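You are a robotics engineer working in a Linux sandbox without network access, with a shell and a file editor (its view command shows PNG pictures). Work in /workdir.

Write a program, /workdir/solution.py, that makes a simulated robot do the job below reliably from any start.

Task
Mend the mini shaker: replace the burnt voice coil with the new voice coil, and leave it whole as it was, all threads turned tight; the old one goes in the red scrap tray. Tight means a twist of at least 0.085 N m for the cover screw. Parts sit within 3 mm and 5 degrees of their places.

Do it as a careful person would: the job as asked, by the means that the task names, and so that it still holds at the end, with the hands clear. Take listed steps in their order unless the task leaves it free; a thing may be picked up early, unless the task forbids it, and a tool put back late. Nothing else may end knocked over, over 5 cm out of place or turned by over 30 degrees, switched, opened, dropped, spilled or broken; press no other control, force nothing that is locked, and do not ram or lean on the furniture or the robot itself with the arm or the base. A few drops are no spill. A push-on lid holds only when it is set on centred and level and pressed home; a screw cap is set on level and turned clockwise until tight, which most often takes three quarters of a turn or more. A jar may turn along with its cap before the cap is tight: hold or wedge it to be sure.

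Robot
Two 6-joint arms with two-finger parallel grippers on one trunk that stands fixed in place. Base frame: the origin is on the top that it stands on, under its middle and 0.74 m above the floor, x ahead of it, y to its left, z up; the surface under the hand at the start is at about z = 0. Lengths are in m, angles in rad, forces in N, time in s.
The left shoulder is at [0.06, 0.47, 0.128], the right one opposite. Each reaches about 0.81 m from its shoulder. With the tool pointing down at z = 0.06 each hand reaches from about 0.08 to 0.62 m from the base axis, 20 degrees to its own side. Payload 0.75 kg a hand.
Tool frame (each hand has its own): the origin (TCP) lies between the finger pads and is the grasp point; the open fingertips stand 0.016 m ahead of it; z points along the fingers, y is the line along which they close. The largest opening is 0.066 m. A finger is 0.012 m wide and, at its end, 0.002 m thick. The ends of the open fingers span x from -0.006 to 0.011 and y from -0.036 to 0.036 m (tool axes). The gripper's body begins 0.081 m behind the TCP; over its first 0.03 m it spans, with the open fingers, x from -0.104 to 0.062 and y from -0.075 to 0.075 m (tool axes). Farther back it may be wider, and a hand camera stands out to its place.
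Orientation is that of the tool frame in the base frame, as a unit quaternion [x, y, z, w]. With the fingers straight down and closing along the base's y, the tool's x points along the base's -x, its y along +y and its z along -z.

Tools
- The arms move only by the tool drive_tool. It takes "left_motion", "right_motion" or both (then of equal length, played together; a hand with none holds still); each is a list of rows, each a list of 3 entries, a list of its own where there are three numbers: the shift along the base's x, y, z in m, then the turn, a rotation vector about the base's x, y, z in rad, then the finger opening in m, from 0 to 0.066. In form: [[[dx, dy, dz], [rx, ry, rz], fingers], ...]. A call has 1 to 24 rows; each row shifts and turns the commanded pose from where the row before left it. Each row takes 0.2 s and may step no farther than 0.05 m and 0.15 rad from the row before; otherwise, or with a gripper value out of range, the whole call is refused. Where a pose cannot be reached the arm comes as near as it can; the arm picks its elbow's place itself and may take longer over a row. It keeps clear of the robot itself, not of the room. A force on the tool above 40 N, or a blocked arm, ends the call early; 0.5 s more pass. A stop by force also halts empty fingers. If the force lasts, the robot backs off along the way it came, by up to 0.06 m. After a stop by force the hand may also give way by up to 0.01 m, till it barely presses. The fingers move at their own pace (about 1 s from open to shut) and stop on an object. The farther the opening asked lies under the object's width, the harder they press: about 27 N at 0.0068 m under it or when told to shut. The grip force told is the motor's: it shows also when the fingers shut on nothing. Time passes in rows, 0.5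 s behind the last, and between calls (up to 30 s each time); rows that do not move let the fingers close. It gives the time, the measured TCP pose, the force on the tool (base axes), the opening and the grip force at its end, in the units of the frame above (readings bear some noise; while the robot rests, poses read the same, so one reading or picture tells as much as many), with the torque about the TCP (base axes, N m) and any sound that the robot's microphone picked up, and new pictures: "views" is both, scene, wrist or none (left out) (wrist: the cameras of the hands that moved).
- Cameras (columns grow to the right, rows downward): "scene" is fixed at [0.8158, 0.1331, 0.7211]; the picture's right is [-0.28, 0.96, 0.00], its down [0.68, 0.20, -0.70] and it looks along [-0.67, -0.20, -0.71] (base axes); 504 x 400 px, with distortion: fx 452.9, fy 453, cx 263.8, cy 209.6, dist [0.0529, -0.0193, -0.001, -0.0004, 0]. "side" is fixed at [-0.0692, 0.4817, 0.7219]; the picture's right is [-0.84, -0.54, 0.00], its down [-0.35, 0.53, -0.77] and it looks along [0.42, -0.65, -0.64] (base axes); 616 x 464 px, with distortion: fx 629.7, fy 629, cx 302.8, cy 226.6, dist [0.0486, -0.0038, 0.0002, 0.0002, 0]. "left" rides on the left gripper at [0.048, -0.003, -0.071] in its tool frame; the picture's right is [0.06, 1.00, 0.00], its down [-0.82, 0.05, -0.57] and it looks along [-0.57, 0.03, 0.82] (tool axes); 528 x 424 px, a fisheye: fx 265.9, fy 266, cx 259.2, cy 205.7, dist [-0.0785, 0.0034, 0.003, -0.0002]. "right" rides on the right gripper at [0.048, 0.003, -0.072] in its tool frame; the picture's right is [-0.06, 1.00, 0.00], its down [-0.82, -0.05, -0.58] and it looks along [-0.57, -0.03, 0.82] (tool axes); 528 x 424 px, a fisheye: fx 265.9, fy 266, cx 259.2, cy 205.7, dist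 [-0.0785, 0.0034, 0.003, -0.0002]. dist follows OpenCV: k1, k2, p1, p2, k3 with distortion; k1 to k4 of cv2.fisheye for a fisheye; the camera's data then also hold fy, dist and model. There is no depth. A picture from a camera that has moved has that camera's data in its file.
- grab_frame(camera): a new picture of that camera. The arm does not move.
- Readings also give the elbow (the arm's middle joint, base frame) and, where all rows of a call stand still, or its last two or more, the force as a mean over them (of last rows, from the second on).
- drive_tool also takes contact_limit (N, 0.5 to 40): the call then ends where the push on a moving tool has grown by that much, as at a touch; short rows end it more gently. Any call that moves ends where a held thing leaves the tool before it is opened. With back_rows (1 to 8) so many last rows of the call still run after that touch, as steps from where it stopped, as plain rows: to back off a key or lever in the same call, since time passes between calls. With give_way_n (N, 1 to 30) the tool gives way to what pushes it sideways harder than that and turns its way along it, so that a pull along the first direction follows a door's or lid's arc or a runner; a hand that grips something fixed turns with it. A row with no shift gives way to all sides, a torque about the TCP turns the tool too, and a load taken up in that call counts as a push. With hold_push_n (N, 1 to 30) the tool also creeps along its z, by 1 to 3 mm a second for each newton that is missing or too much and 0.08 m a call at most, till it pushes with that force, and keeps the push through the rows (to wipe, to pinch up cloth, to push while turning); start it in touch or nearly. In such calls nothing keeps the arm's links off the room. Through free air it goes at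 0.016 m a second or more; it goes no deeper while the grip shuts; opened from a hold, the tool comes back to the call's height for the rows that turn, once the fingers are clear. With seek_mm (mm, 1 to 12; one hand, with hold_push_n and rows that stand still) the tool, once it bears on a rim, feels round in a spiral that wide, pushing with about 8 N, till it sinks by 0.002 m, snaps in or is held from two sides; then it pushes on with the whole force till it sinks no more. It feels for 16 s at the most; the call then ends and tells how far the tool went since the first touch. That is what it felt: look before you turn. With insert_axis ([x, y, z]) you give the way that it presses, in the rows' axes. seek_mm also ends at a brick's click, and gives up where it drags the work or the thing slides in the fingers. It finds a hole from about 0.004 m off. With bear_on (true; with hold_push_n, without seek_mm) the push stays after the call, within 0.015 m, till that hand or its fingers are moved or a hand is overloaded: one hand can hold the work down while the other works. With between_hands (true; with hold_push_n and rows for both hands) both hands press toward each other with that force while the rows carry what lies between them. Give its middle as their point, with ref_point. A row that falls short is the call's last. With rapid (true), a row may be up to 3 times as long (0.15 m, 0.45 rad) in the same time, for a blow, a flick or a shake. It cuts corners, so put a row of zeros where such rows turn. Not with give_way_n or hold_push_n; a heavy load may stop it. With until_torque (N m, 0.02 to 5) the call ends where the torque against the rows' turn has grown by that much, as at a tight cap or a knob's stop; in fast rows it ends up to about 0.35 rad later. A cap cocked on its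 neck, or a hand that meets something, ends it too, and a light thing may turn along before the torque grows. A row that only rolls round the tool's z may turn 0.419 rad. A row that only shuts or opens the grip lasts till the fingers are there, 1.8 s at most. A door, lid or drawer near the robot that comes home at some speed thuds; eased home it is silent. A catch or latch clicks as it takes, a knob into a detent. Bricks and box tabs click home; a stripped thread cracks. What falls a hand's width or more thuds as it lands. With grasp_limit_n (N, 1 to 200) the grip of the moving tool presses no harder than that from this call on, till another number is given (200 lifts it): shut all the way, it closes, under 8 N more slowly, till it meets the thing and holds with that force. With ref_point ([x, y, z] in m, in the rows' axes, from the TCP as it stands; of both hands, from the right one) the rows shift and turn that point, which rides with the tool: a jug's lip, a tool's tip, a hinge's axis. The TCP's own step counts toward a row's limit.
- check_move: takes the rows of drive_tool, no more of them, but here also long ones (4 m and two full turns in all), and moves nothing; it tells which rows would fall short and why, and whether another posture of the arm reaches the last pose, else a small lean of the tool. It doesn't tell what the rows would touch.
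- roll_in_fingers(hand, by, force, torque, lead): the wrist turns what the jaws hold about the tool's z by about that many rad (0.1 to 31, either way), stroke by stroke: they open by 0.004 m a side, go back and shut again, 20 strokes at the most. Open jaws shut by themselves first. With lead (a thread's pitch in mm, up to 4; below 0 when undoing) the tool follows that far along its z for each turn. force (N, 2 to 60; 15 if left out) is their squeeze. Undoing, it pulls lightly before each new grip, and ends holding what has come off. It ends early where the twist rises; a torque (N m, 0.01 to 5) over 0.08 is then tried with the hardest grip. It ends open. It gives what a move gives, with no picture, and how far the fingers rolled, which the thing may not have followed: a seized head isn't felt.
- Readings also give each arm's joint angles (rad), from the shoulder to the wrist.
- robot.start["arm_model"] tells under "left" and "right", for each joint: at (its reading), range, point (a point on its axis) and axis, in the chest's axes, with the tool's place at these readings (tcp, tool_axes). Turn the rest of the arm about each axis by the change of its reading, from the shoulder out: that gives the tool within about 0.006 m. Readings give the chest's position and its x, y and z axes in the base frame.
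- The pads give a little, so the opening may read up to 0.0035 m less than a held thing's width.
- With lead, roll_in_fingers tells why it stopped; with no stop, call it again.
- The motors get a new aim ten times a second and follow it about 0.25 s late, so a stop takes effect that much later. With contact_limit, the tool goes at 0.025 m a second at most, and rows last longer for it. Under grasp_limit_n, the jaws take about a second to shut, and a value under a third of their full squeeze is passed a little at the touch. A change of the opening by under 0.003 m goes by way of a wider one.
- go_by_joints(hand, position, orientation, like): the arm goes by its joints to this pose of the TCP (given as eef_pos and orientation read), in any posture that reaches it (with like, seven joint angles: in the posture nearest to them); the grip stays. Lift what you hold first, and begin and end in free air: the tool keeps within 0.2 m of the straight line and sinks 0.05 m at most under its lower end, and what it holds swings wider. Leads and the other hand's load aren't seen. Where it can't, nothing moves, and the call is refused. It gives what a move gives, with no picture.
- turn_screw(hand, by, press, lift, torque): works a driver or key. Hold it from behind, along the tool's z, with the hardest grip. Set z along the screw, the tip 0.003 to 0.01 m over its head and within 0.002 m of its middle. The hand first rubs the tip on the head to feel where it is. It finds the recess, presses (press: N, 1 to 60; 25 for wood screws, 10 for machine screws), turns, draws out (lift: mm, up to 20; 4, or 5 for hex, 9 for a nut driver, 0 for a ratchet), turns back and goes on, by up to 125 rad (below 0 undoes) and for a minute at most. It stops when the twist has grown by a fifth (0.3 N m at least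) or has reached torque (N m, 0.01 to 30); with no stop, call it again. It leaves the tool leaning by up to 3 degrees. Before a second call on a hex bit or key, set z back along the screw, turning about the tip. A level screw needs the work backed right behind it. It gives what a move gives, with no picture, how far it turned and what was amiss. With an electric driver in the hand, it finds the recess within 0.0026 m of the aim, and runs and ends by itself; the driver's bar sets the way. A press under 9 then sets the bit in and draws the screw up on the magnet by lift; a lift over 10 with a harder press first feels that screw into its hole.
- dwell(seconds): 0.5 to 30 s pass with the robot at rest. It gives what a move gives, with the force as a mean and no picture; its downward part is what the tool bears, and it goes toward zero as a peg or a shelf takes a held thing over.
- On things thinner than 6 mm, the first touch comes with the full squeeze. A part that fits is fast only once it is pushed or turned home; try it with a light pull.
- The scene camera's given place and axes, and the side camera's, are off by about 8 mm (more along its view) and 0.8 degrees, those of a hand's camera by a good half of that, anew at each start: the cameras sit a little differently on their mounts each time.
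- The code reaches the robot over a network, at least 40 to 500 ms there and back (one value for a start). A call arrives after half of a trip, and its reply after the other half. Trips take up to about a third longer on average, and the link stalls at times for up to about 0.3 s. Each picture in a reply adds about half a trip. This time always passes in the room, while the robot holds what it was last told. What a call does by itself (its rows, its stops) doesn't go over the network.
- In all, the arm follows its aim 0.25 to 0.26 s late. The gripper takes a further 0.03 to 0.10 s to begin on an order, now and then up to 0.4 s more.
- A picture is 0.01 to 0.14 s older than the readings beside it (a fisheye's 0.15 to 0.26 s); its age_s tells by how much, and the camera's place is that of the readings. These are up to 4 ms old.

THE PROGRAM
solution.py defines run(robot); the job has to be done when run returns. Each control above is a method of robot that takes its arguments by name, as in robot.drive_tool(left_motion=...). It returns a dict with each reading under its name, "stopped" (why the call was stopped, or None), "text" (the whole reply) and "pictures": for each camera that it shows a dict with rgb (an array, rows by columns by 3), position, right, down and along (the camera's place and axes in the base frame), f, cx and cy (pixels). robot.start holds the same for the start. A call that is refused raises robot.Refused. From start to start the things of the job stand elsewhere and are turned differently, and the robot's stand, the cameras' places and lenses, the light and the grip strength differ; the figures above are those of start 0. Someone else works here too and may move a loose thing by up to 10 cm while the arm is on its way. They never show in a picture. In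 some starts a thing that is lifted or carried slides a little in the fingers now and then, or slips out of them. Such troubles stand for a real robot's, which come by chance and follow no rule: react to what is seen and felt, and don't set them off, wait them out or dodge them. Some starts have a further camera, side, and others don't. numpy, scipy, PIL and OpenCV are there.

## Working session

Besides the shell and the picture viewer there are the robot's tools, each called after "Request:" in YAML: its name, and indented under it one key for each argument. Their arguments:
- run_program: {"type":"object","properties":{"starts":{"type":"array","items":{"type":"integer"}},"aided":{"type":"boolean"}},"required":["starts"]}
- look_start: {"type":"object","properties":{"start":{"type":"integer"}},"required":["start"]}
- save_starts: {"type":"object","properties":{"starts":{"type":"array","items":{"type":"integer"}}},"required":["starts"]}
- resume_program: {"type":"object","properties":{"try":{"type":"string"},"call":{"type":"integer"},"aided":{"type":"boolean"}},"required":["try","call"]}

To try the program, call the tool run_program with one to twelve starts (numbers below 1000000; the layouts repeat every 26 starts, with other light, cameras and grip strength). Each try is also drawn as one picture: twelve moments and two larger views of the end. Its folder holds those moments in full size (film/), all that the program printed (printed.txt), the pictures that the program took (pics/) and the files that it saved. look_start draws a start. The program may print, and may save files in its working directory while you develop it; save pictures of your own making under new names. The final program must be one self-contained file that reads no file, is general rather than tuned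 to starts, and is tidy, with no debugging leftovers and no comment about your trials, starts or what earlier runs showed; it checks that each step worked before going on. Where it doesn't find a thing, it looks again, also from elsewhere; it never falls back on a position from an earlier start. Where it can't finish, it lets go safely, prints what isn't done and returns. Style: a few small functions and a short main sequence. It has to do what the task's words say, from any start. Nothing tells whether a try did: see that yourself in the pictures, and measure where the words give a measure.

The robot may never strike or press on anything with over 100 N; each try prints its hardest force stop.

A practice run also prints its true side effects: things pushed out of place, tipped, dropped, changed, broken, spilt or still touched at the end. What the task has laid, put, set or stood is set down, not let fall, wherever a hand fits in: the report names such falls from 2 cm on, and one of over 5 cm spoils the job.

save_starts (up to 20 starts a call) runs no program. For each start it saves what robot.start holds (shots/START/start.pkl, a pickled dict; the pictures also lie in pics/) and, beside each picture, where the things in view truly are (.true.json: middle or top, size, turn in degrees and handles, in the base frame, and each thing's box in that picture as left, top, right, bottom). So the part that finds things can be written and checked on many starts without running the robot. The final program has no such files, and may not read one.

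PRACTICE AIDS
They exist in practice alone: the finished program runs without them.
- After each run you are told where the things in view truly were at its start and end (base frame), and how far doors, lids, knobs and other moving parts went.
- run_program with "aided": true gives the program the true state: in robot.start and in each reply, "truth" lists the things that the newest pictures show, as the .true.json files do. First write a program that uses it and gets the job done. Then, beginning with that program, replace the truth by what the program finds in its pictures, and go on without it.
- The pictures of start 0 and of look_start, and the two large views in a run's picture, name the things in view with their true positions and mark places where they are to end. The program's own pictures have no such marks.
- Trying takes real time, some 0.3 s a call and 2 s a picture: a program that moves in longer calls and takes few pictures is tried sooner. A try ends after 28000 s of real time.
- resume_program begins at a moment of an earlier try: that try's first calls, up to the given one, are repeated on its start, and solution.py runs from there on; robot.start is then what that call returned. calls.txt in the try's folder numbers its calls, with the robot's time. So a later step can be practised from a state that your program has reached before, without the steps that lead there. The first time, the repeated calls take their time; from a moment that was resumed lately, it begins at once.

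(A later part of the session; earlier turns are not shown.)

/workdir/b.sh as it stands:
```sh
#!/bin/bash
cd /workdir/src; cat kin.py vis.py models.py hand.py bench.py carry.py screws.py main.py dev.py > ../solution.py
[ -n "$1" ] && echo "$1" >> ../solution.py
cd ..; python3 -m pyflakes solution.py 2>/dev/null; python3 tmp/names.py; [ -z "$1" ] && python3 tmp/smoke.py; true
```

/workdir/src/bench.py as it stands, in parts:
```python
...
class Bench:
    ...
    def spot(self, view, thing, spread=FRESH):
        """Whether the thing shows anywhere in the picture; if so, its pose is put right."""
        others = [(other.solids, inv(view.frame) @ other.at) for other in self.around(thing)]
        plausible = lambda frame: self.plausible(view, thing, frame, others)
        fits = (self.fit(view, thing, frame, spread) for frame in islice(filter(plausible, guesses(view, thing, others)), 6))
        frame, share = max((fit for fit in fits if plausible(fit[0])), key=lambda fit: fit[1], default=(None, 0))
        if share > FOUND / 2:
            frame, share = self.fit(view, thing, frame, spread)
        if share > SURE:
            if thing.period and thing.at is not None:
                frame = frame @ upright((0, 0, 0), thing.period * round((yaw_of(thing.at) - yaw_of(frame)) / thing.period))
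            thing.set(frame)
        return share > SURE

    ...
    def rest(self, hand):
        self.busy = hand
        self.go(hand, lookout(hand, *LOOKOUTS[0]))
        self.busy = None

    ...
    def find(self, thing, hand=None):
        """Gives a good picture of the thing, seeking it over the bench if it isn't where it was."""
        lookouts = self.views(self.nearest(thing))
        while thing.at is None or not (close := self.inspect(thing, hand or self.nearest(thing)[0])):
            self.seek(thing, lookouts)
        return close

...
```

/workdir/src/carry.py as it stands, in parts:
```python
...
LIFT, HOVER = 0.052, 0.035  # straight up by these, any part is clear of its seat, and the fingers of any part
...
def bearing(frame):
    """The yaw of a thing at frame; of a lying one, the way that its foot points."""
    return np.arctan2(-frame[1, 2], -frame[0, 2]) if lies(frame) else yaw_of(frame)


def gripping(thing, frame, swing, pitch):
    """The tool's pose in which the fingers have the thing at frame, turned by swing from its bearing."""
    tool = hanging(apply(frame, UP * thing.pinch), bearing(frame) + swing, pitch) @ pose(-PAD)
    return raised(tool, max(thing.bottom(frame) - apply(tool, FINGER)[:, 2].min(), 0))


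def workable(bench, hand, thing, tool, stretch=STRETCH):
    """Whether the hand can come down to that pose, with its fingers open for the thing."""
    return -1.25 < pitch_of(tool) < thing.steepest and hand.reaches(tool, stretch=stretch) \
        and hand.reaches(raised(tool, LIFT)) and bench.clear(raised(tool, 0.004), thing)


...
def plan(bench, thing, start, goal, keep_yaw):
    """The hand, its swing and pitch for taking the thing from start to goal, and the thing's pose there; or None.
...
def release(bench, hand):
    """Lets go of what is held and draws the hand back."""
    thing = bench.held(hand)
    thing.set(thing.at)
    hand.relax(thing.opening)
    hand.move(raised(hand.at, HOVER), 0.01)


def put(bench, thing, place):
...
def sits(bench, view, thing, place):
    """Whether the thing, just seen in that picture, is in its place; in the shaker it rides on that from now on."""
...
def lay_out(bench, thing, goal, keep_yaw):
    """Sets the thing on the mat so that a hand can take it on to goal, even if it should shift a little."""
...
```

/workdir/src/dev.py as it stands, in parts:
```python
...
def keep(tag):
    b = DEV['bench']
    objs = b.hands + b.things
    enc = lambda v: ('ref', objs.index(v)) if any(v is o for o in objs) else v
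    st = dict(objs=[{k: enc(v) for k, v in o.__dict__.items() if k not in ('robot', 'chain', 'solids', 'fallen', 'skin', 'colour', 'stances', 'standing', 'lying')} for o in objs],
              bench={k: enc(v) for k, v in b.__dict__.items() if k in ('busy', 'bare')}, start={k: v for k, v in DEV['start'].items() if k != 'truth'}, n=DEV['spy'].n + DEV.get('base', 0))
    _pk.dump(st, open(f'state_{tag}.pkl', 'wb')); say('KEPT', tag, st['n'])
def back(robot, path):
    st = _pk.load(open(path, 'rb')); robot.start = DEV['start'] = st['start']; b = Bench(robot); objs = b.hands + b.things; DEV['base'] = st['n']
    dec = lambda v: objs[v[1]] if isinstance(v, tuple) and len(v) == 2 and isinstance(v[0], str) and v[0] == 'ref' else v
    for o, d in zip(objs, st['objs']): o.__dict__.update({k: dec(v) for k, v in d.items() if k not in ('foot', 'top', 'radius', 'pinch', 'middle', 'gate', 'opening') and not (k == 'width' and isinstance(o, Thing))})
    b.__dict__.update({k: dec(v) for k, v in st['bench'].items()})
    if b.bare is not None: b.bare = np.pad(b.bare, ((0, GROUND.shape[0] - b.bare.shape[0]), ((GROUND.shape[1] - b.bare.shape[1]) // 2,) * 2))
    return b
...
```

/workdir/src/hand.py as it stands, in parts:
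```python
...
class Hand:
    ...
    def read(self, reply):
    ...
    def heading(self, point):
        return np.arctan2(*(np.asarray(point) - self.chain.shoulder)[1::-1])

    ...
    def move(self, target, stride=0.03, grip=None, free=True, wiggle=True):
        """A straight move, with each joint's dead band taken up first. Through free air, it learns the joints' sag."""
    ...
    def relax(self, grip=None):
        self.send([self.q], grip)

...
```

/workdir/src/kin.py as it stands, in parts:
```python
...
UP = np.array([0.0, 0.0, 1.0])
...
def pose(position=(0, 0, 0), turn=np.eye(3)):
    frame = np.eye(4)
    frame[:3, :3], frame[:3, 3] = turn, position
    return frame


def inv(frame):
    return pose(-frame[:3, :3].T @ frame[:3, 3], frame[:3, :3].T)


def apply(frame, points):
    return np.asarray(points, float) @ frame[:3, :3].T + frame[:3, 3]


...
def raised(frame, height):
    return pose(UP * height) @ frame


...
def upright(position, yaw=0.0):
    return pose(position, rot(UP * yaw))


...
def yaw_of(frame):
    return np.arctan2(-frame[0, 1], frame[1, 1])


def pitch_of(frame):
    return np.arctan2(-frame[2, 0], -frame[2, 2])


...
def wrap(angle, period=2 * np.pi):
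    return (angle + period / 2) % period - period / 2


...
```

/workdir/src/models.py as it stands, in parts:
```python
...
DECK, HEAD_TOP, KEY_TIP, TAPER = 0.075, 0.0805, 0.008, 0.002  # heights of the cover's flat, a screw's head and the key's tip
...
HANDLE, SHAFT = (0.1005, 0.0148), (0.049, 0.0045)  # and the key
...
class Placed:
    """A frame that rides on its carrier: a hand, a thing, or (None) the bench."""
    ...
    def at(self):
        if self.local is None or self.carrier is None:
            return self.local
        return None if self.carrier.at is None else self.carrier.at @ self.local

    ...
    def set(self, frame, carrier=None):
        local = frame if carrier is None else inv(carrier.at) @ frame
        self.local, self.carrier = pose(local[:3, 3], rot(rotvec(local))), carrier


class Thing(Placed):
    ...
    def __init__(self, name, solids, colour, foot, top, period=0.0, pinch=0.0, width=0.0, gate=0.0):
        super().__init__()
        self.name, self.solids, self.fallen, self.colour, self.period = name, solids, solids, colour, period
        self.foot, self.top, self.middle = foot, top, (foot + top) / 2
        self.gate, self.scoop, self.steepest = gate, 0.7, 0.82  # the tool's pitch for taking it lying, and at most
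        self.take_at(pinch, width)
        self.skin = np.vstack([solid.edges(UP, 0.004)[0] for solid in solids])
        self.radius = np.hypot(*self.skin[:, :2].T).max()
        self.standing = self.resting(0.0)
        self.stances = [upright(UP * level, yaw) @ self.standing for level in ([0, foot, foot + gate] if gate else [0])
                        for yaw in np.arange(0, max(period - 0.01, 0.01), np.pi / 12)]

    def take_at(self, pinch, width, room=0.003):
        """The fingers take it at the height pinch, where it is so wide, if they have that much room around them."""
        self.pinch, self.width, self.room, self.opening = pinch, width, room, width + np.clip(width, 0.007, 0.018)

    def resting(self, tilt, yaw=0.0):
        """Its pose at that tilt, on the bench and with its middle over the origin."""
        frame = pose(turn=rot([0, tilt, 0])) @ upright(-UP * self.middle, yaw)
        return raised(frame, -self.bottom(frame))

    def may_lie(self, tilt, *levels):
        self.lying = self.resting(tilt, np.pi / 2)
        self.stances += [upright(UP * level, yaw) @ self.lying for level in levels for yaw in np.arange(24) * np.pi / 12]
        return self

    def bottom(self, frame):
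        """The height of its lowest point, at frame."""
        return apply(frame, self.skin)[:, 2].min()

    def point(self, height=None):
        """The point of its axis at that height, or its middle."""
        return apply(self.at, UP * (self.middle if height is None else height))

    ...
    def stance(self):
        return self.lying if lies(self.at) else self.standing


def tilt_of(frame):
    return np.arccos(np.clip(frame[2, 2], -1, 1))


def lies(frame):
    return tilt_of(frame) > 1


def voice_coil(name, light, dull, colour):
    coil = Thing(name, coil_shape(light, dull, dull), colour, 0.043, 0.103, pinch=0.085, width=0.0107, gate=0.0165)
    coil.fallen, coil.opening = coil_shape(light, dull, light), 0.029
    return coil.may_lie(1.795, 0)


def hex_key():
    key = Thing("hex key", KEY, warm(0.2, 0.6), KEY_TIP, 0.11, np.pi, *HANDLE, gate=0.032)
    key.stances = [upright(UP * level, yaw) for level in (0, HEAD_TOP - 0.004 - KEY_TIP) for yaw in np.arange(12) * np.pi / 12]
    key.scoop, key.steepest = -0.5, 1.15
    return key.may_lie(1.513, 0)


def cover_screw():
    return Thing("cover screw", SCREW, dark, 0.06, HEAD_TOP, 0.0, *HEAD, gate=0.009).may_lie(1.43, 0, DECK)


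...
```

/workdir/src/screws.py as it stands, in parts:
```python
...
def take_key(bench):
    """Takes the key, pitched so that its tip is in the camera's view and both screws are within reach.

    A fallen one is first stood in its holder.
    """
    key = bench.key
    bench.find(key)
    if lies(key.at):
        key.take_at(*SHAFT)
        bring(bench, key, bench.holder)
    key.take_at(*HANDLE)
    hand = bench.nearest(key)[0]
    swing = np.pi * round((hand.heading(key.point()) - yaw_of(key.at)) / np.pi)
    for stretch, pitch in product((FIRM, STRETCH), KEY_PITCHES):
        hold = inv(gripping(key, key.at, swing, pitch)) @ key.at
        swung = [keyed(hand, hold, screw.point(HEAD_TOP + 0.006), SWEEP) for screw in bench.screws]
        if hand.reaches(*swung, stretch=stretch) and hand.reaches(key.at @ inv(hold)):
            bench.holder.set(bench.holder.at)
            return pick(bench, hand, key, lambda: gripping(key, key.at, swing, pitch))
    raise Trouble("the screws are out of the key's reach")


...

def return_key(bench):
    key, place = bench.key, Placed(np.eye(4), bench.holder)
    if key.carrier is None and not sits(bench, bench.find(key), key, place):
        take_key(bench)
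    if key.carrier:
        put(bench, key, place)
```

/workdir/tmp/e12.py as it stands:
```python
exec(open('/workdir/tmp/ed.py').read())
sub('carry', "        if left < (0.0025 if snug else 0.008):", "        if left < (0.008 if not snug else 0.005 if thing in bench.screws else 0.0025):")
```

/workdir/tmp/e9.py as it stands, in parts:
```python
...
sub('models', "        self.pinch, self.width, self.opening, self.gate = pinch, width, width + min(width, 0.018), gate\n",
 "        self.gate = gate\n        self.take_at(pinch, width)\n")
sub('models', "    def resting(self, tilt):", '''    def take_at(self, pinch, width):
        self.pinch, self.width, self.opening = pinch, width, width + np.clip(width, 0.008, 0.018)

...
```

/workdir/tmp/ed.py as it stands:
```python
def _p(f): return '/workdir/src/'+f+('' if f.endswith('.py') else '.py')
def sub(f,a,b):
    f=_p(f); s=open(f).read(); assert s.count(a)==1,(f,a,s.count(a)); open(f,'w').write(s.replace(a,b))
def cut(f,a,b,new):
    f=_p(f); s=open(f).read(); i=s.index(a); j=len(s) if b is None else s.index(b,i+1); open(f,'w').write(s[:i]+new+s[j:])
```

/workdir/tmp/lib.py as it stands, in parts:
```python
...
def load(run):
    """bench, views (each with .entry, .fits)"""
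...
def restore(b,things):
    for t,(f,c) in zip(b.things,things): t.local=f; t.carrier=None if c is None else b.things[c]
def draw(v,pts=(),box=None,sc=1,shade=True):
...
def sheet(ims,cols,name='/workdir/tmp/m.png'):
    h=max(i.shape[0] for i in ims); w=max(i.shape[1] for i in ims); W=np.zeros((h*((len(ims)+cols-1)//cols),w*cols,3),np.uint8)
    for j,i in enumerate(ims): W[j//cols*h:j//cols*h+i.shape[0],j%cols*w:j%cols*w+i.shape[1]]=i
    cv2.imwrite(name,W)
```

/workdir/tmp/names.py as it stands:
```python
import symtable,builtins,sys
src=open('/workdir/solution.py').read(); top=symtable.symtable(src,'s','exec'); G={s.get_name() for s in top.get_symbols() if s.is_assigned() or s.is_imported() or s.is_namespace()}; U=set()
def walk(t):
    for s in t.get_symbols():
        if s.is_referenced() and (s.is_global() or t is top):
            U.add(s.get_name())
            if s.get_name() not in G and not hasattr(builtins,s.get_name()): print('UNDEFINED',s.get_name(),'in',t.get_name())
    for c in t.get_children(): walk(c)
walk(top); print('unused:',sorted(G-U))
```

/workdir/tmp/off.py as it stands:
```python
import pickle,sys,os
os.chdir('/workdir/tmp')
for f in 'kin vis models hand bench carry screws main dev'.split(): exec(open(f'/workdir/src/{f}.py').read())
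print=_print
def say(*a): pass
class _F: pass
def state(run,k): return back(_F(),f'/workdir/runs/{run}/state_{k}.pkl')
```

```bash
cd /workdir && cat > tmp/k1.py <<'E'
exec(open('/workdir/tmp/lib.py').read())
b,V=load('051_start86'); ims=[draw(v,sc=.83) for v in V if 70<v.n<80][:3]
sheet(ims,3)
E
python3 tmp/k1.py; awk '/DROP/{p=1} p' runs/051_start86/say.txt | grep fit | head -12 | cut -c1-100;  awk '/DROP/{p=1} p' runs/051_start100/say.txt | sed -n '/^\[205/,$p' | grep -v "fit shaker\|^    \(tw\|z \|F \)" | cut -c1-110 | sed 's/ moved.*//' | head -30
```

```text
[72 147]   fit hex key 0.19 at [ 192.2 -250.9   79.1] yaw 59 tilt 0.7 moved [ 4.  -5.6 -0.1  0.2  0.
[72 147]   fit hex key 0.05 at [ 311.1 -308.9  127.8] yaw 121 tilt 0.1 moved [-0.1  0.6  0.3 -0.1 -0
[72 147]   fit hex key 0.04 at [ 308.9 -310.2  125.4] yaw 104 tilt 0.2 moved [-2.6 -0.5 -2.1  0.2 -0
[72 147]   fit hex key 0.08 at [ 121.4 -276.1    7.1] yaw 34 tilt 88.4 moved [-6.7  2.5  1.   0.2  1
[72 147]   fit hex key 0.14 at [ 192.6 -315.7    6.6] yaw -124 tilt 85.3 moved [ 6.6 -3.7  0.5  1.1 
[72 147]   fit hex key 0.09 at [ 310.8 -307.7  128.4] yaw 135 tilt 0.1 moved [-0.1  1.6  0.9 -0.  -0
[72 147]   fit hex key 0.07 at [ 129.4 -266.5    7. ] yaw 49 tilt 84.9 moved [-3.9  5.1  0.9 -1.3 -1
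[74 152]   fit hex key 0.08 at [ 191.9 -245.1   79.2] yaw 61 tilt 0.6 moved [3.7 0.2 0.  0.1 0.1 1. 
[74 152]   fit hex key 0.08 at [ 117.5 -276.7    8. ] yaw -7 tilt 89.8 moved [-5.7 -0.3  2.   1.2  2
[74 152]   fit hex key 0.11 at [ 114.2 -280.4    8.7] yaw 64 tilt 82.8 moved [-5.5  4.2  2.6 -1.8 -3
[74 152]   fit hex key 0.12 at [ 172.4 -329.5    7.4] yaw -141 tilt 84.4 moved [ -4.1 -11.7   1.3   
[74 152]   fit hex key 0.07 at [ 123.8 -261.3    7.8] yaw -9 tilt 89.0 moved [-4.9  8.2  1.7  0.8  2
[205 371]   fit hex key 0.71 at [ 362.5 -361.3   58.1] yaw -26 tilt 0.8
[205 371] sink hex key -> None
[208 374]   fit hex key 0.56 at [ 363.3 -358.5   56.9] yaw -26 tilt 1.4
[208 374] PRINT Trouble: the hex key doesn't sit right.
[208 374]    in tighten > take_key > bring > transfer > put
[211 380] recover -> None
[215 390]   fit hex key 0.00 at [ 362.5 -361.3   58.1] yaw -26 tilt 0.8
[217 394]   fit hex key 0.02 at [ 362.3 -360.7   58.1] yaw -26 tilt 0.8
[217 394]   fit hex key 0.69 at [ 370.9 -345.    81.3] yaw 146 tilt 3.4
[217 394]   fit hex key 0.63 at [ 371.  -344.8   81.1] yaw 145 tilt 3.1
[217 394]   fit hex key 0.83 at [ 370.  -346.8   82.1] yaw 145 tilt 5.6
[219 400]   fit hex key 0.93 at [ 369.2 -346.8   81.6] yaw -35 tilt 6.6
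[221 404]   fit hex key 0.49 at [ 368.2 -345.4   83.9] yaw -35 tilt 5.4
[228 415]   fit hex key 0.21 at [ 364.1 -345.2  134.3] yaw -35 tilt 6.1
[228 415]   fit hex key 0.67 at [ 371.5 -346.7  130.6] yaw -35 tilt 1.3
[228 415] pick hex key -> None
[233 426]   fit hex key 0.85 at [167.1 -60.9 156. ] yaw 121 tilt 0.1
[242 440] lowered from [ 0.4 -1.   8.7] miss [1.6 2.  4.2] F 7
[244 441] TIP [-0.   0.5 -0.4]
[258 462] lowered from [ 0.  -0.6  4.3] miss [ 0.5  0.1 -3.8] F 10
[258 462] tap_key -> True
[266 476] SWING [0.16 1.  ] from [-0.1  1.9 -3.7] to [ 0.6  1.3 -3.8] 
[268 480] tighten cover screw -> None
[268 480] KEPT 13 268
[268 480] STEP 14 return_key
[273 491]   fit hex key 0.77 at [ 377.2 -368.2  116.5] yaw 167 tilt 1.2
[273 491]   fit key's holder 0.07 at [ 363.1 -365.3   15.7] yaw 167 tilt 0.3
[273 491]   fit key's holder 1.00 at [ 372.1 -347.3   19.6] yaw -0 tilt 0.5
[273 491]   fit key's holder 0.36 at [ 343.5 -261.8    0.7] yaw -0 tilt 0.8
[273 491]   fit key's holder 1.00 at [ 372.4 -347.4   20.3] yaw -0 tilt 0.7
```

View /workdir/tmp/m.png

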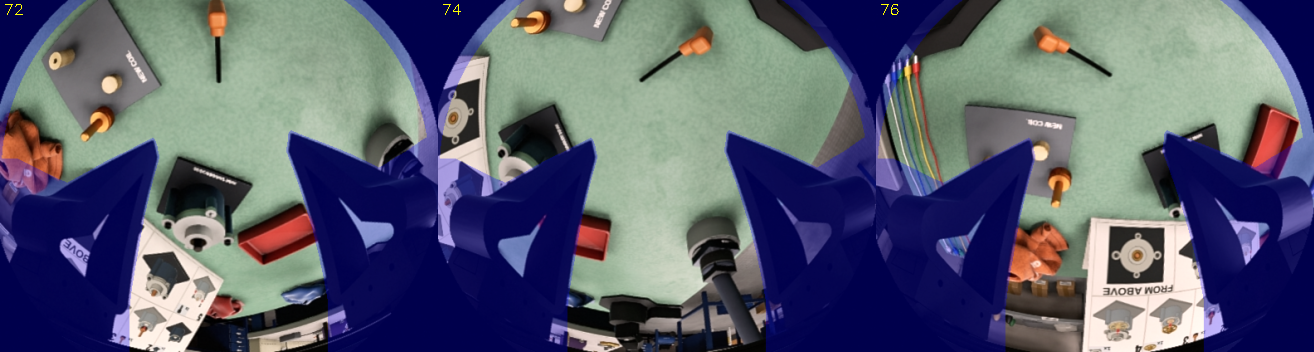

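```bash
cd /workdir && python3 - <<'E'
exec(open('tmp/ed.py').read())
sub('models','''        self.standing = self.resting(0.0)
        self.stances = [upright(UP * level, yaw) @ self.standing for level''','''        self.rests = [self.resting(0.0)]
        self.stances = [upright(UP * level, yaw) @ self.rests[0] for level''')
cut('models','    def may_lie(','    def bottom(','''    def may_lie(self, tilt, yaw=0.0, levels=(0.0,)):
        self.rests.append(self.resting(tilt, yaw))
        self.stances += [upright(UP * level, k * np.pi / 12) @ self.rests[-1] for level in levels for k in range(24)]
        return self

''')
sub('models','''        return self.lying if lies(self.at) else self.standing
''','''        """Its pose over the origin, resting the way up that it is now."""
        return max(self.rests, key=lambda rest: rest[2, :3] @ self.at[2, :3])
''')
sub('models','coil.may_lie(1.795, 0)','coil.may_lie(1.795)')
sub('models','.may_lie(1.43, 0, DECK)','.may_lie(1.43, 0.0, (0.0, DECK))')
sub('models','key.may_lie(1.513, 0)','key.may_lie(1.57, np.pi / 2).may_lie(1.21)')
sub('bench','if thing.period and thing.at is not None:','if thing.period and thing.at is not None and not lies(frame):')
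sub('screws','''        key.take_at(*SHAFT)
''','''        key.take_at(*(SHAFT if abs(key.at[2, 1]) > 0.7 else HANDLE))
''')
sub('carry','''    """Lets go of what is held and draws the hand back."""''','''    """Lets go of what is held and draws the hand back: up, or out from under the key's handle."""''')
sub('carry','''    hand.relax(thing.opening)
    hand.move(raised(hand.at, HOVER), 0.01)''','''    hand.relax(thing.opening)
    hand.move(hand.at @ pose(-HOVER * UP) if thing is bench.key else raised(hand.at, HOVER), 0.01)''')
sub('dev',"'standing', 'lying')","'standing', 'lying', 'rests')")
E
grep -n "standing\|\.lying" src/{models,bench,carry,screws,main}.py | cut -c1-120
cat > tmp/k1.py <<'E'
exec(open('/workdir/tmp/lib.py').read())
import time
b,V=load('051_start86'); ims=[]
for v in [v for v in V if 70<v.n<95]:
    restore(b,v.entry['things']); b.key.local=None; t=time.process_time()
    ok=b.spot(v,b.key)
    print(v.n,ok,'%.1f s'%(time.process_time()-t),(b.key.point()*1e3).round(1) if ok else '', np.degrees([tilt_of(b.key.at),np.arctan2(-b.key.at[1,2],-b.key.at[0,2])]) if ok else '')
E
python3 tmp/k1.py
cat > tmp/p3.py <<'E'
exec(open('/workdir/tmp/off.py').read())
import time
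b=state('051_start86',2); s=b.key; s.take_at(*HANDLE); b.holder.set(b.holder.at); print('holder',b.holder.point().round(3),'shaker',b.shaker.point().round(3))
goal=b.holder.at
def transfer(bench,thing,place,keep_yaw=False):
    w=plan(bench,thing,thing.at,place.at,keep_yaw)
    if w: DEV['w']=w
    return bool(w)
for spot,yaws in (((.19,-.26),range(0,360,45)),):
  for yaw in yaws:
    s.set(upright((*spot,0),np.radians(yaw)+np.pi)@s.rests[2])
    t=time.process_time(); w=plan(b,s,s.at,goal,False); t1=time.process_time()-t
    d=lambda w,start:'%s %s -> tool yaw %.0f pitch %.2f'%(w[0].side,np.round(w[1:3],2),np.degrees(yaw_of(T:=w[3]@inv(start)@gripping(s,start,w[1],w[2]))),pitch_of(T))
    r='direct '+d(w,s.at) if w else None
    if not w:
        t=time.process_time()
        try: lay_out(b,s,goal,False); w=DEV['w']; r='via %s %s to %s bearing %.0f'%(w[0].side,np.round(w[1:3],2),apply(w[3],UP*s.middle).round(2),np.degrees(bearing(w[3]))); st=w[3]; w=plan(b,s,st,goal,False); r+=' then '+d(w,st)
        except Trouble as e: r=str(e)
        r+=' (%.1f s)'%(time.process_time()-t)
    print(spot,'bearing %.0f'%np.degrees(bearing(s.at)),'  %.1f s'%t1,r)
E
python3 tmp/p3.py
```

```text
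src/screws.py:144:    """Where the key's tip, standing on the cover near that point, truly is, by the end of its one dar
72 True 1.2 s [ 175.3 -266.    19.2] [70.02 58.8 ]
74 True 1.2 s [ 174.7 -265.1   19.2] [69.97 58.41]
76 True 1.5 s [ 175.4 -266.1   19.8] [69.22 59.01]
78 True 1.3 s [ 175.6 -265.7   19.3] [69.94 58.7 ]
80 True 1.6 s [ 177.2 -265.8   20.6] [68.18 58.78]
82 True 1.7 s [ 174.1 -266.8   20.5] [68.4  59.32]
84 True 1.4 s [ 175.5 -260.3   29.1] [67.6  59.05]
86 False 1.0 s  
88 False 0.7 s  
91 False 1.0 s  
93 False 0.4 s  
holder [ 0.34 -0.39  0.02] shaker [ 0.32 -0.09  0.04]
(0.19, -0.26) bearing 0   0.0 s direct right [ 3.14 -0.5 ] -> tool yaw 16 pitch 0.72
(0.19, -0.26) bearing 45   0.3 s direct right [0. 0.] -> tool yaw 61 pitch -1.22
(0.19, -0.26) bearing 90   0.3 s direct right [0. 0.] -> tool yaw 61 pitch -1.22
(0.19, -0.26) bearing 135   0.0 s direct right [ 3.14 -0.5 ] -> tool yaw 16 pitch 0.72
(0.19, -0.26) bearing 180   0.0 s direct right [ 3.14 -0.5 ] -> tool yaw 16 pitch 0.72
(0.19, -0.26) bearing -135   0.1 s direct right [ 3.14 -0.4 ] -> tool yaw 61 pitch 0.82
(0.19, -0.26) bearing -90   0.0 s direct right [ 3.14 -0.5 ] -> tool yaw 16 pitch 0.72
(0.19, -0.26) bearing -45   0.0 s direct right [ 3.14 -0.5 ] -> tool yaw 16 pitch 0.72
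```

```bash
cd /workdir && python3 - <<'E'
exec(open('tmp/ed.py').read())
sub('models','''        self.gate, self.scoop, self.steepest = gate, 0.7, 0.82  # the tool's pitch for taking it lying, and at most
''','''        self.gate = gate
        self.scoop, self.pitches = 0.7, (-1.25, 0.82)  # the tool's best pitch for taking it lying, and those that keep it in view
''')
sub('models','key.scoop, key.steepest = -0.5, 1.15','key.scoop, key.pitches = -0.5, (-0.55, 1.15)')
sub('carry','-1.25 < pitch_of(tool) < thing.steepest','thing.pitches[0] < pitch_of(tool) < thing.pitches[1]')
sub('dev',"'rests')","'rests', 'pitches', 'scoop')")
E
python3 tmp/p3.py | cut -c1-170; ./b.sh "TRIES = 4; omit(*range(2, 12), 13); drop_key()"
```

```text
holder [ 0.34 -0.39  0.02] shaker [ 0.32 -0.09  0.04]
(0.19, -0.26) bearing 0   0.0 s direct right [ 3.14 -0.5 ] -> tool yaw 16 pitch 0.72
(0.19, -0.26) bearing 45   0.6 s via right [0. 0.] to [ 0.19 -0.24  0.02] bearing -164 then right [ 3.14 -0.5 ] -> tool yaw 16 pitch 0.72 (0.2 s)
(0.19, -0.26) bearing 90   0.6 s via right [0. 0.] to [ 0.19 -0.24  0.02] bearing -164 then right [ 3.14 -0.5 ] -> tool yaw 16 pitch 0.72 (0.2 s)
(0.19, -0.26) bearing 135   0.0 s direct right [ 3.14 -0.5 ] -> tool yaw 16 pitch 0.72
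(0.19, -0.26) bearing 180   0.0 s direct right [ 3.14 -0.5 ] -> tool yaw 16 pitch 0.72
(0.19, -0.26) bearing -135   0.1 s direct right [ 3.14 -0.4 ] -> tool yaw 61 pitch 0.82
(0.19, -0.26) bearing -90   0.0 s direct right [ 3.14 -0.5 ] -> tool yaw 16 pitch 0.72
(0.19, -0.26) bearing -45   0.0 s direct right [ 3.14 -0.5 ] -> tool yaw 16 pitch 0.72
unused: ['DOWEL_Y', 'by_start', 'last', 'resume', 'truth']
```

Request:
run_program:
  starts: [100,86,89,77]

```text
start 100: the program ran to its end; ended at 587 s after 353 calls; force stops 0; side effects: none; picture: runs/052_start100/film.png
truly, at the start (base frame, m): mini shaker body middle [0.216, -0.008, 0.038], turned -49.0 degrees; new voice coil middle [0.171, -0.324, 0.031], turned -127.0 degrees; flexure ring middle [0.216, -0.008, 0.072], turned -49.0 degrees; shaker cover middle [0.216, -0.008, 0.079], turned -49.0 degrees; cover screw middle [0.187, 0.025, 0.07], turned -49.0 degrees; cover screw middle [0.245, -0.041, 0.07], turned -49.0 degrees; burnt voice coil middle [0.216, -0.008, 0.074], turned -49.0 degrees; red scrap tray top [0.361, 0.217, 0.004], turned -81.0 degrees; shaker leaflet middle [0.56, -0.092, 0.133], turned -91.0 degrees; red scrap tray middle [0.361, 0.217, 0.015], turned -81.0 degrees; t-handle hex key middle [0.352, -0.364, 0.059], turned -13.0 degrees; spares board middle [0.342, -0.32, 0.02], turned -103.0 degrees; blue shop towel middle [0.3, 0.438, 0.016], its own corners [[0.311, 0.476, 0.001], [0.379, 0.433, 0.019], [0.353, 0.453, 0.019], [0.179, 0.484, 0.001]], 29% lying open; red shop towel middle [0.57, 0.306, 0.023], its own corners [[0.642, 0.294, 0.011], [0.627, 0.224, 0.001], [0.598, 0.249, 0.02], [0.526, 0.405, 0.001]], 21% lying open
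truly, at the end (base frame, m): mini shaker body middle [0.216, -0.008, 0.038], turned -49.0 degrees; new voice coil middle [0.171, -0.324, 0.031], turned -127.0 degrees; flexure ring middle [0.216, -0.008, 0.072], turned -49.0 degrees; shaker cover middle [0.216, -0.008, 0.079], turned -49.0 degrees; cover screw middle [0.187, 0.025, 0.07], turned -79.0 degrees; cover screw middle [0.245, -0.041, 0.07], turned -48.0 degrees; burnt voice coil middle [0.216, -0.008, 0.074], turned -49.0 degrees; red scrap tray top [0.361, 0.217, 0.004], turned -81.0 degrees; t-handle hex key middle [0.351, -0.366, 0.059], turned -13.0 degrees; blue shop towel middle [0.3, 0.438, 0.016], its own corners [[0.311, 0.476, 0.001], [0.379, 0.433, 0.019], [0.353, 0.453, 0.019], [0.179, 0.484, 0.001]], 29% lying open; spares board middle [0.34, -0.322, 0.02], turned -104.0 degrees; red plug middle [0.169, -0.572, 0.007], turned 90.0 degrees; yellow plug middle [0.169, -0.596, 0.007], turned 90.0 degrees; green plug middle [0.169, -0.62, 0.007], turned 90.0 degrees; blue plug middle [0.169, -0.64, 0.007], turned -90.0 degrees; red scrap tray middle [0.361, 0.217, 0.015], turned -81.0 degrees
The shaker is mended.

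start 86: the program ran to its end; ended at 754 s after 455 calls; force stops 0; side effects: none; picture: runs/052_start86/film.png
truly, at the start (base frame, m): mini shaker body middle [0.33, -0.09, 0.038], turned -58.0 degrees; new voice coil middle [0.356, -0.283, 0.039], turned 172.0 degrees; flexure ring middle [0.33, -0.09, 0.072], turned -58.0 degrees; shaker cover middle [0.33, -0.09, 0.079], turned -58.0 degrees; cover screw middle [0.307, -0.053, 0.07], turned -58.0 degrees; cover screw middle [0.354, -0.127, 0.07], turned -58.0 degrees; burnt voice coil middle [0.33, -0.09, 0.074], turned -58.0 degrees; red scrap tray top [0.258, 0.074, 0.004], turned -177.0 degrees; t-handle hex key middle [0.343, -0.394, 0.059], turned -6.0 degrees; red scrap tray middle [0.258, 0.074, 0.015], turned -177.0 degrees; shaker leaflet middle [0.548, -0.024, 0.133], turned -92.0 degrees; spares board middle [0.328, -0.352, 0.02], turned -96.0 degrees; orange t-shirt middle [0.571, -0.377, 0.03], its own corners (two of the hem, then the upper outer ends) [[0.539, -0.388, 0.009], [0.564, -0.395, 0.001], [0.629, -0.463, 0.001], [0.544, -0.277, 0.002]], the middle of its top edge [0.614, -0.36, 0.002], 22% lying open; red lead middle [0.412, -0.521, 0.003]; yellow lead middle [0.412, -0.544, 0.003]; green lead middle [0.412, -0.568, 0.003]
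truly, at the end (base frame, m): mini shaker body middle [0.331, -0.084, 0.038], turned -62.0 degrees; new voice coil middle [0.355, -0.286, 0.039], turned 174.0 degrees; shaker cover middle [0.331, -0.084, 0.079], turned -62.0 degrees; cover screw middle [0.31, -0.046, 0.07], turned -110.0 degrees; cover screw middle [0.352, -0.123, 0.07], turned -62.0 degrees; burnt voice coil middle [0.331, -0.084, 0.074], turned -62.0 degrees; red scrap tray top [0.258, 0.074, 0.004], turned -177.0 degrees; t-handle hex key middle [0.344, -0.398, 0.059], turned -7.0 degrees; blue shop towel middle [0.3, 0.488, 0.016], its own corners [[0.311, 0.526, 0.001], [0.379, 0.483, 0.019], [0.353, 0.503, 0.019], [0.179, 0.534, 0.001]], 29% lying open; red plug middle [0.169, -0.522, 0.007], turned 90.0 degrees; spares board middle [0.328, -0.356, 0.02], turned -96.0 degrees; yellow plug middle [0.169, -0.546, 0.007], turned 90.0 degrees; green plug middle [0.169, -0.57, 0.007], turned 90.0 degrees; blue plug middle [0.169, -0.59, 0.007], turned -90.0 degrees; white plug middle [0.169, -0.618, 0.007], turned 90.0 degrees; red lead middle [0.412, -0.521, 0.003]
The shaker is mended.

start 89: the program ran to its end; ended at 545 s after 345 calls; force stops 0; side effects: none; picture: runs/052_start89/film.png
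truly, at the start (base frame, m): mini shaker body middle [0.318, 0.073, 0.038], turned -94.0 degrees; new voice coil middle [0.385, -0.199, 0.039], turned 164.0 degrees; flexure ring middle [0.318, 0.073, 0.072], turned -94.0 degrees; shaker cover middle [0.318, 0.073, 0.079], turned -94.0 degrees; cover screw middle [0.321, 0.117, 0.07], turned -94.0 degrees; cover screw middle [0.316, 0.029, 0.07], turned -94.0 degrees; burnt voice coil middle [0.318, 0.073, 0.074], turned -94.0 degrees; red scrap tray top [0.3, 0.374, 0.004], turned -97.0 degrees; red lead middle [0.412, -0.47, 0.003]; yellow lead middle [0.412, -0.494, 0.003]; green lead middle [0.412, -0.518, 0.003]; blue lead middle [0.412, -0.542, 0.003]; white lead middle [0.412, -0.566, 0.003]; t-handle hex key middle [0.305, -0.265, 0.059], turned -38.0 degrees; orange t-shirt middle [0.571, -0.327, 0.03], its own corners (two of the hem, then the upper outer ends) [[0.539, -0.338, 0.009], [0.565, -0.345, 0.001], [0.629, -0.413, 0.001], [0.544, -0.227, 0.002]], the middle of its top edge [0.615, -0.31, 0.002], 22% lying open; red plug middle [0.169, -0.472, 0.007], turned 90.0 degrees
truly, at the end (base frame, m): mini shaker body middle [0.318, 0.073, 0.038], turned -94.0 degrees; new voice coil middle [0.384, -0.199, 0.039], turned 164.0 degrees; flexure ring middle [0.318, 0.073, 0.072], turned -94.0 degrees; shaker cover middle [0.318, 0.073, 0.079], turned -94.0 degrees; cover screw middle [0.321, 0.117, 0.07], turned -128.0 degrees; cover screw middle [0.316, 0.029, 0.07], turned -93.0 degrees; burnt voice coil middle [0.318, 0.073, 0.074], turned -94.0 degrees; red scrap tray top [0.3, 0.374, 0.004], turned -97.0 degrees; t-handle hex key middle [0.305, -0.266, 0.059], turned 143.0 degrees; red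 plug middle [0.169, -0.472, 0.007], turned 90.0 degrees; red scrap tray middle [0.3, 0.374, 0.015], turned -97.0 degrees; yellow plug middle [0.169, -0.496, 0.007], turned 90.0 degrees; green plug middle [0.169, -0.52, 0.007], turned 90.0 degrees; blue plug middle [0.169, -0.54, 0.007], turned -90.0 degrees; blue shop towel middle [0.3, 0.538, 0.016], its own corners [[0.311, 0.576, 0.001], [0.379, 0.533, 0.019], [0.353, 0.554, 0.019], [0.178, 0.584, 0.001]], 29% lying open; white plug middle [0.169, -0.568, 0.007], turned 90.0 degrees
The shaker is mended.

start 77: the program ran to its end; ended at 451 s after 272 calls; force stops 0; side effects: none; picture: runs/052_start77/film.png
truly, at the start (base frame, m): mini shaker body middle [0.192, -0.129, 0.038], turned -66.0 degrees; new voice coil middle [0.326, -0.095, 0.031], turned -146.0 degrees; flexure ring middle [0.192, -0.129, 0.072], turned -66.0 degrees; shaker cover middle [0.192, -0.129, 0.079], turned -66.0 degrees; cover screw middle [0.174, -0.089, 0.07], turned -66.0 degrees; cover screw middle [0.209, -0.169, 0.07], turned -66.0 degrees; burnt voice coil middle [0.192, -0.129, 0.074], turned -66.0 degrees; red scrap tray top [0.334, 0.115, 0.004], turned -131.0 degrees; t-handle hex key middle [0.336, -0.381, 0.059], turned 7.0 degrees; red scrap tray middle [0.334, 0.115, 0.015], turned -131.0 degrees; shaker leaflet middle [0.565, -0.047, 0.133], turned -90.0 degrees; red lead middle [0.412, -0.521, 0.003]; spares board middle [0.311, -0.344, 0.02], turned -83.0 degrees; yellow lead middle [0.412, -0.544, 0.003]; green lead middle [0.412, -0.568, 0.003]; orange t-shirt middle [0.571, -0.377, 0.03], its own corners (two of the hem, then the upper outer ends) [[0.539, -0.388, 0.009],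 [0.564, -0.395, 0.001], [0.629, -0.463, 0.001], [0.544, -0.277, 0.002]], the middle of its top edge [0.614, -0.36, 0.002], 22% lying open
truly, at the end (base frame, m): mini shaker body middle [0.192, -0.129, 0.038], turned -66.0 degrees; new voice coil middle [0.333, -0.089, 0.031], turned -130.0 degrees; flexure ring middle [0.192, -0.129, 0.072], turned -66.0 degrees; shaker cover middle [0.192, -0.129, 0.079], turned -66.0 degrees; cover screw middle [0.174, -0.089, 0.07], turned -117.0 degrees; cover screw middle [0.209, -0.169, 0.07], turned -66.0 degrees; burnt voice coil middle [0.192, -0.129, 0.074], turned -66.0 degrees; red scrap tray top [0.334, 0.115, 0.004], turned -131.0 degrees; t-handle hex key middle [0.337, -0.381, 0.059], turned -173.0 degrees; red plug middle [0.169, -0.522, 0.007], turned 90.0 degrees; blue shop towel middle [0.3, 0.488, 0.016], its own corners [[0.311, 0.526, 0.001], [0.379, 0.483, 0.019], [0.353, 0.503, 0.019], [0.179, 0.534, 0.001]], 29% lying open; spares board middle [0.312, -0.345, 0.02], turned -82.0 degrees; yellow plug middle [0.169, -0.546, 0.007], turned 90.0 degrees; green plug middle [0.169, -0.57, 0.007], turned 90.0 degrees; blue plug middle [0.169, -0.59, 0.007], turned -90.0 degrees; white plug middle [0.169, -0.618, 0.007], turned 90.0 degrees
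The shaker is mended.
```

```bash
cd /workdir; for s in 100 86 89 77; do echo == $s; grep "PRINT\|   in \|SOUND\|lowered from.*\] miss.* 3[0-9]\.\|\] plan\|SWING" runs/052_start$s/say.txt | cut -c1-130; done; cat tmp/tr.sh
```

```text
== 100
[67 142] PRINT Trouble: dropped on purpose.
[67 142]    in tighten > once
[79 161] plan hex key -> ('right', array([0., 0.]), 'to', array([ 168., -244.,   -1.]), 'yaw -160')
[117 217] plan hex key -> ('right', array([ 3.14, -0.5 ]), 'to', array([ 360., -360.,   -0.]), 'yaw 20')
[159 278] lowered from [-1.   0.2 35.9] miss [ 4.1 -0.1 31.2] F 8
[263 433] SWING [-0.8  0. ] from [ 0.7  1.7 -0.2] to [ 0.9  1.5 -2. ] 
[313 515] SWING [-0.8  1. ] from [ 0.  -0.8 -1.5] to [-1.4 -1.1 -4. ] 
[353 587] PRINT The shaker is mended.
== 86
[68 144] PRINT Trouble: dropped on purpose.
[68 144]    in tighten > once
[80 164] plan hex key -> ('right', array([ 3.14, -0.5 ]), 'to', array([ 337., -389.,   -0.]), 'yaw 150')
[128 242] PRINT Trouble: the hex key has slipped in the fingers.
[128 242]    in tighten > take_key > bring > transfer > put > sink > check_aim > check_hold
[163 302] plan hex key -> ('right', array([ 3.14, -0.5 ]), 'to', array([ 336., -391.,    1.]), 'yaw 151')
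[214 381] PRINT Trouble: the hex key has slipped in the fingers.
[214 381]    in tighten > take_key > bring > transfer > put > sink > check_aim > check_hold
[250 442] plan hex key -> ('right', array([ 3.14, -0.5 ]), 'to', array([ 337., -391.,    0.]), 'yaw 151')
[405 681] SWING [-0.08  1.  ] from [-0.2  2.  -1.8] to [ 1.2  1.6 -2.3] 
[419 703] lowered from [-0.3 -0.1 34.2] miss [ 1.8  2.  32.6] F 7
[455 754] PRINT The shaker is mended.
== 89
[72 141] PRINT Trouble: dropped on purpose.
[72 141]    in tighten > once
[86 164] plan hex key -> ('right', array([ 3.14, -0.5 ]), 'to', array([ 310., -260.,   -2.]), 'yaw 175')
[147 262] PRINT Trouble: the hex key has been moved.
[147 262]    in tighten > take_key > pick
[238 394] SWING [0.32 0.  ] from [-0.7  2.6 -1.1] to [ 0.3  4.2 -3.2] 
[295 474] SWING [-0.48  1.  ] from [ 0.2 -0.4 -0.7] to [-0.4 -1.6 -1.7] 
[311 499] lowered from [-0.6  0.5 35.7] miss [-0.5  1.5 35.7] F 9
[345 545] PRINT The shaker is mended.
== 77
[66 126] SOUND ['heard: thud']
[66 126] PRINT Trouble: dropped on purpose.
[66 126]    in tighten > once
[78 145] plan hex key -> ('right', array([0., 0.]), 'to', array([ 349., -238.,    8.]), 'yaw -116')
[116 201] plan hex key -> ('right', array([ 3.14, -0.5 ]), 'to', array([ 344., -375.,    2.]), 'yaw 154')
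[225 374] SWING [-0.4  1. ] from [-0.8 -0.5 -3.1] to [-1.1 -0.3 -4.8] 
[262 431] PRINT Trouble: a place is out of the right hand's reach.
[262 431]    in return_key > put > release > move
[272 451] PRINT The shaker is mended.
#!/bin/bash
# tr.sh run [starts]: troubles, grouped
cd /workdir/runs; r=$1; shift
for d in $(if [ $# = 0 ]; then ls -d ${r}_start*; else for s in "$@"; do echo ${r}_start$s; done; fi); do echo -n "== $d: "
awk '/STEP/{if(sw)printf " sw%d",sw; if(lo>1)printf " lo%d",lo; sw=0; lo=0; st=$4; if(st>1)printf " |%s%s",st,$1; next} /SWING/{sw++; next} /lowered/{lo++; next} /PRINT Trouble/{sub(/.*Trouble: /,""); m=substr($0,1,60); next} /\]    in /{n=$1; sub(/.*   in /,""); gsub(/ > /,">"); k=m " @" $0; if(k==last)printf "*"; else printf "\n     %s %s",n,k; last=k; next} /Error/{printf "\n   %s",$0} END{print ""}' $d/say.txt; done
```

```bash
cd /workdir && cat tmp/c.py; python3 - <<'E'
import pickle,numpy as np
np.set_printoptions(precision=2,suppress=True,linewidth=200)
L=pickle.load(open('/workdir/runs/052_start77/log.pkl','rb'))
for e in L:
    if e.get('n') in (260,261,262) and 'q' in e: print(e['n'],e['q'],e['at'][:3,3],e['at'][:3,2],e['who'][:3])
s=pickle.load(open('/workdir/shots/0/start.pkl','rb'))
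print([j['range'] for j in s['arm_model']['right']['joints']] if 'joints' in s['arm_model']['right'] else s['arm_model']['right'].keys())
E
sed -n '/^\[12[0-9] /,/^\[13[0-9] /p' runs/052_start86/say.txt | cut -c1-130 | head; grep -B12 "^\[147 262\] PRINT" runs/052_start89/say.txt | cut -c1-130 | head -14
```

```text
import pickle,sys,numpy as np
np.set_printoptions(suppress=True,linewidth=200)
L=pickle.load(open('/workdir/runs/%s/log.pkl'%sys.argv[1],'rb')); a,b=int(sys.argv[2]),int(sys.argv[3])
for e in L:
    if e['name']=='drive_tool' and a<=e['n']<=b and 'side' in e:
        s=e['side']; r=e['reply']; A=e['at']
        print(e['n'],'>'.join(e['who'][:2][::-1]),(A[:3,3]*1e3).round(1),'p%.2f'%np.arcsin(-A[2,0]),'F',np.round(r[s+'_contact_force']).astype(int),'w%.1f'%(r[s+'_gripper_width']*1e3),'sl',(e['slack']*1e3).round().astype(int))
260 [ 0.27  0.28  1.72  0.04  1.77 -3.01] [ 0.35 -0.38  0.11] [-0.55 -0.07 -0.83] ['relax', 'sink', 'put']
262 [ 0.27  0.28  1.72  0.04  1.77 -3.02] [ 0.35 -0.38  0.11] [-0.55 -0.07 -0.83] ['relax', 'release', 'put']
dict_keys(['at', 'range', 'point', 'axis', 'slides', 'tcp', 'tool_axes'])
[126 241] lowered from [ 0.8  0.2 35. ] miss [ 0.6 -0.2  4.5] F 9
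[128 242]   fit hex key 0.44 at [ 336.5 -392.    66.9] yaw 150 tilt 0.4 moved [-0.1  0.   2.9 -0.7  0.4  0. ]
[128 242]   fit hex key 0.33 at [ 335.7 -394.    66.5] yaw 150 tilt 1.8 moved [-0.9 -2.   2.5  0.7  0.4  0.1]
[128 242]   fit hex key 0.36 at [ 337.  -391.4   61.8] yaw 150 tilt 1.2 moved [ 0.4  0.6  4.8  0.1  0.5 -0.2]
[128 242]   fit hex key 0.26 at [ 336.7 -391.5   50.2] yaw 150 tilt 1.3 moved [ 0.1  0.5  0.2  0.2  0.2 -0.1]
[128 242] PRINT Trouble: the hex key has slipped in the fingers.
[128 242]    in tighten > take_key > bring > transfer > put > sink > check_aim > check_hold
[131 246]   fit hex key 0.11 at [ 332.3 -397.6  105. ] yaw 43 tilt 90.9 moved [ 1.4  2.6 -0.1 -1.1  1.6 -1. ]
[98 181]   fit hex key 0.84 at [ 164.6 -227.4   13.3] yaw -142 tilt 96.2 moved [-0.6  0.8  4.9  4.5  4.8  0.2]
[104 190] lowered from [0.2 1.5 3.5] miss [-2.1 -0.1 -2.7] F 2
[109 195]   fit hex key 0.77 at [ 165.  -225.2   65.3] yaw -155 tilt 93.4 moved [-0.3  0.9 -3.2 -2.2 -1.9  1. ]
[109 195] pick hex key -> None
[115 210]   fit hex key 0.74 at [ 308.2 -288.3  105.5] yaw 175 tilt 4.8 moved [ 0.2  2.1 -1.8  4.3 -0.5  0.1]
[115 210]   fit key's holder 0.83 at [ 308.9 -256.9   17.7] yaw 143 tilt 0.4 moved [-1.5  2.2 -2.9  0.2  0.1  0. ]
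[136 239] lowered from [ 0.4  0.4 35.2] miss [ 0.5  0.1 -1.1] F 11
[138 240]   fit hex key 0.75 at [ 309.7 -257.1   55.7] yaw 175 tilt 1.8 moved [ 0.4 -0.1  0.1  0.5  0.1 -0.1]
[138 240] sink hex key -> None
[141 244]   fit hex key 0.71 at [ 308.4 -256.2   56.1] yaw 174 tilt 1.7 moved [-1.3  0.8  0.4 -0.1 -0.2 -1.5]
[141 244] sits hex key -> True
[147 262]   fit hex key 0.55 at [ 311.8 -257.4   57.3] yaw 174 tilt 0.3 moved [ 3.4 -1.2  1.2 -1.8  0.5 -0. ]
[147 262] PRINT Trouble: the hex key has been moved.
```

```bash
cd /workdir && python3 - <<'E'
exec(open('tmp/ed.py').read())
cut('screws','def return_key(',None,'''def return_key(bench):
    key, holder = bench.key, bench.holder
    if key.carrier is None and not sits(bench, bench.find(key), key, Placed(np.eye(4), holder)):
        take_key(bench)
    if key.carrier:
        turn = key.carrier.heading(holder.point()) - yaw_of(holder.at @ inv(key.local))
        put(bench, key, Placed(upright((0, 0, 0), turn - wrap(turn, key.period)), holder))
''')
E
./b.sh | head -1; mkdir -p old5 && cp src/*.py old5/
```

```text
unused: ['DOWEL_Y', 'by_start', 'drop_key', 'last', 'omit', 'resume', 'truth']
Exception ignored on flushing sys.stdout:
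BrokenPipeError: [Errno 32] Broken pipe
```

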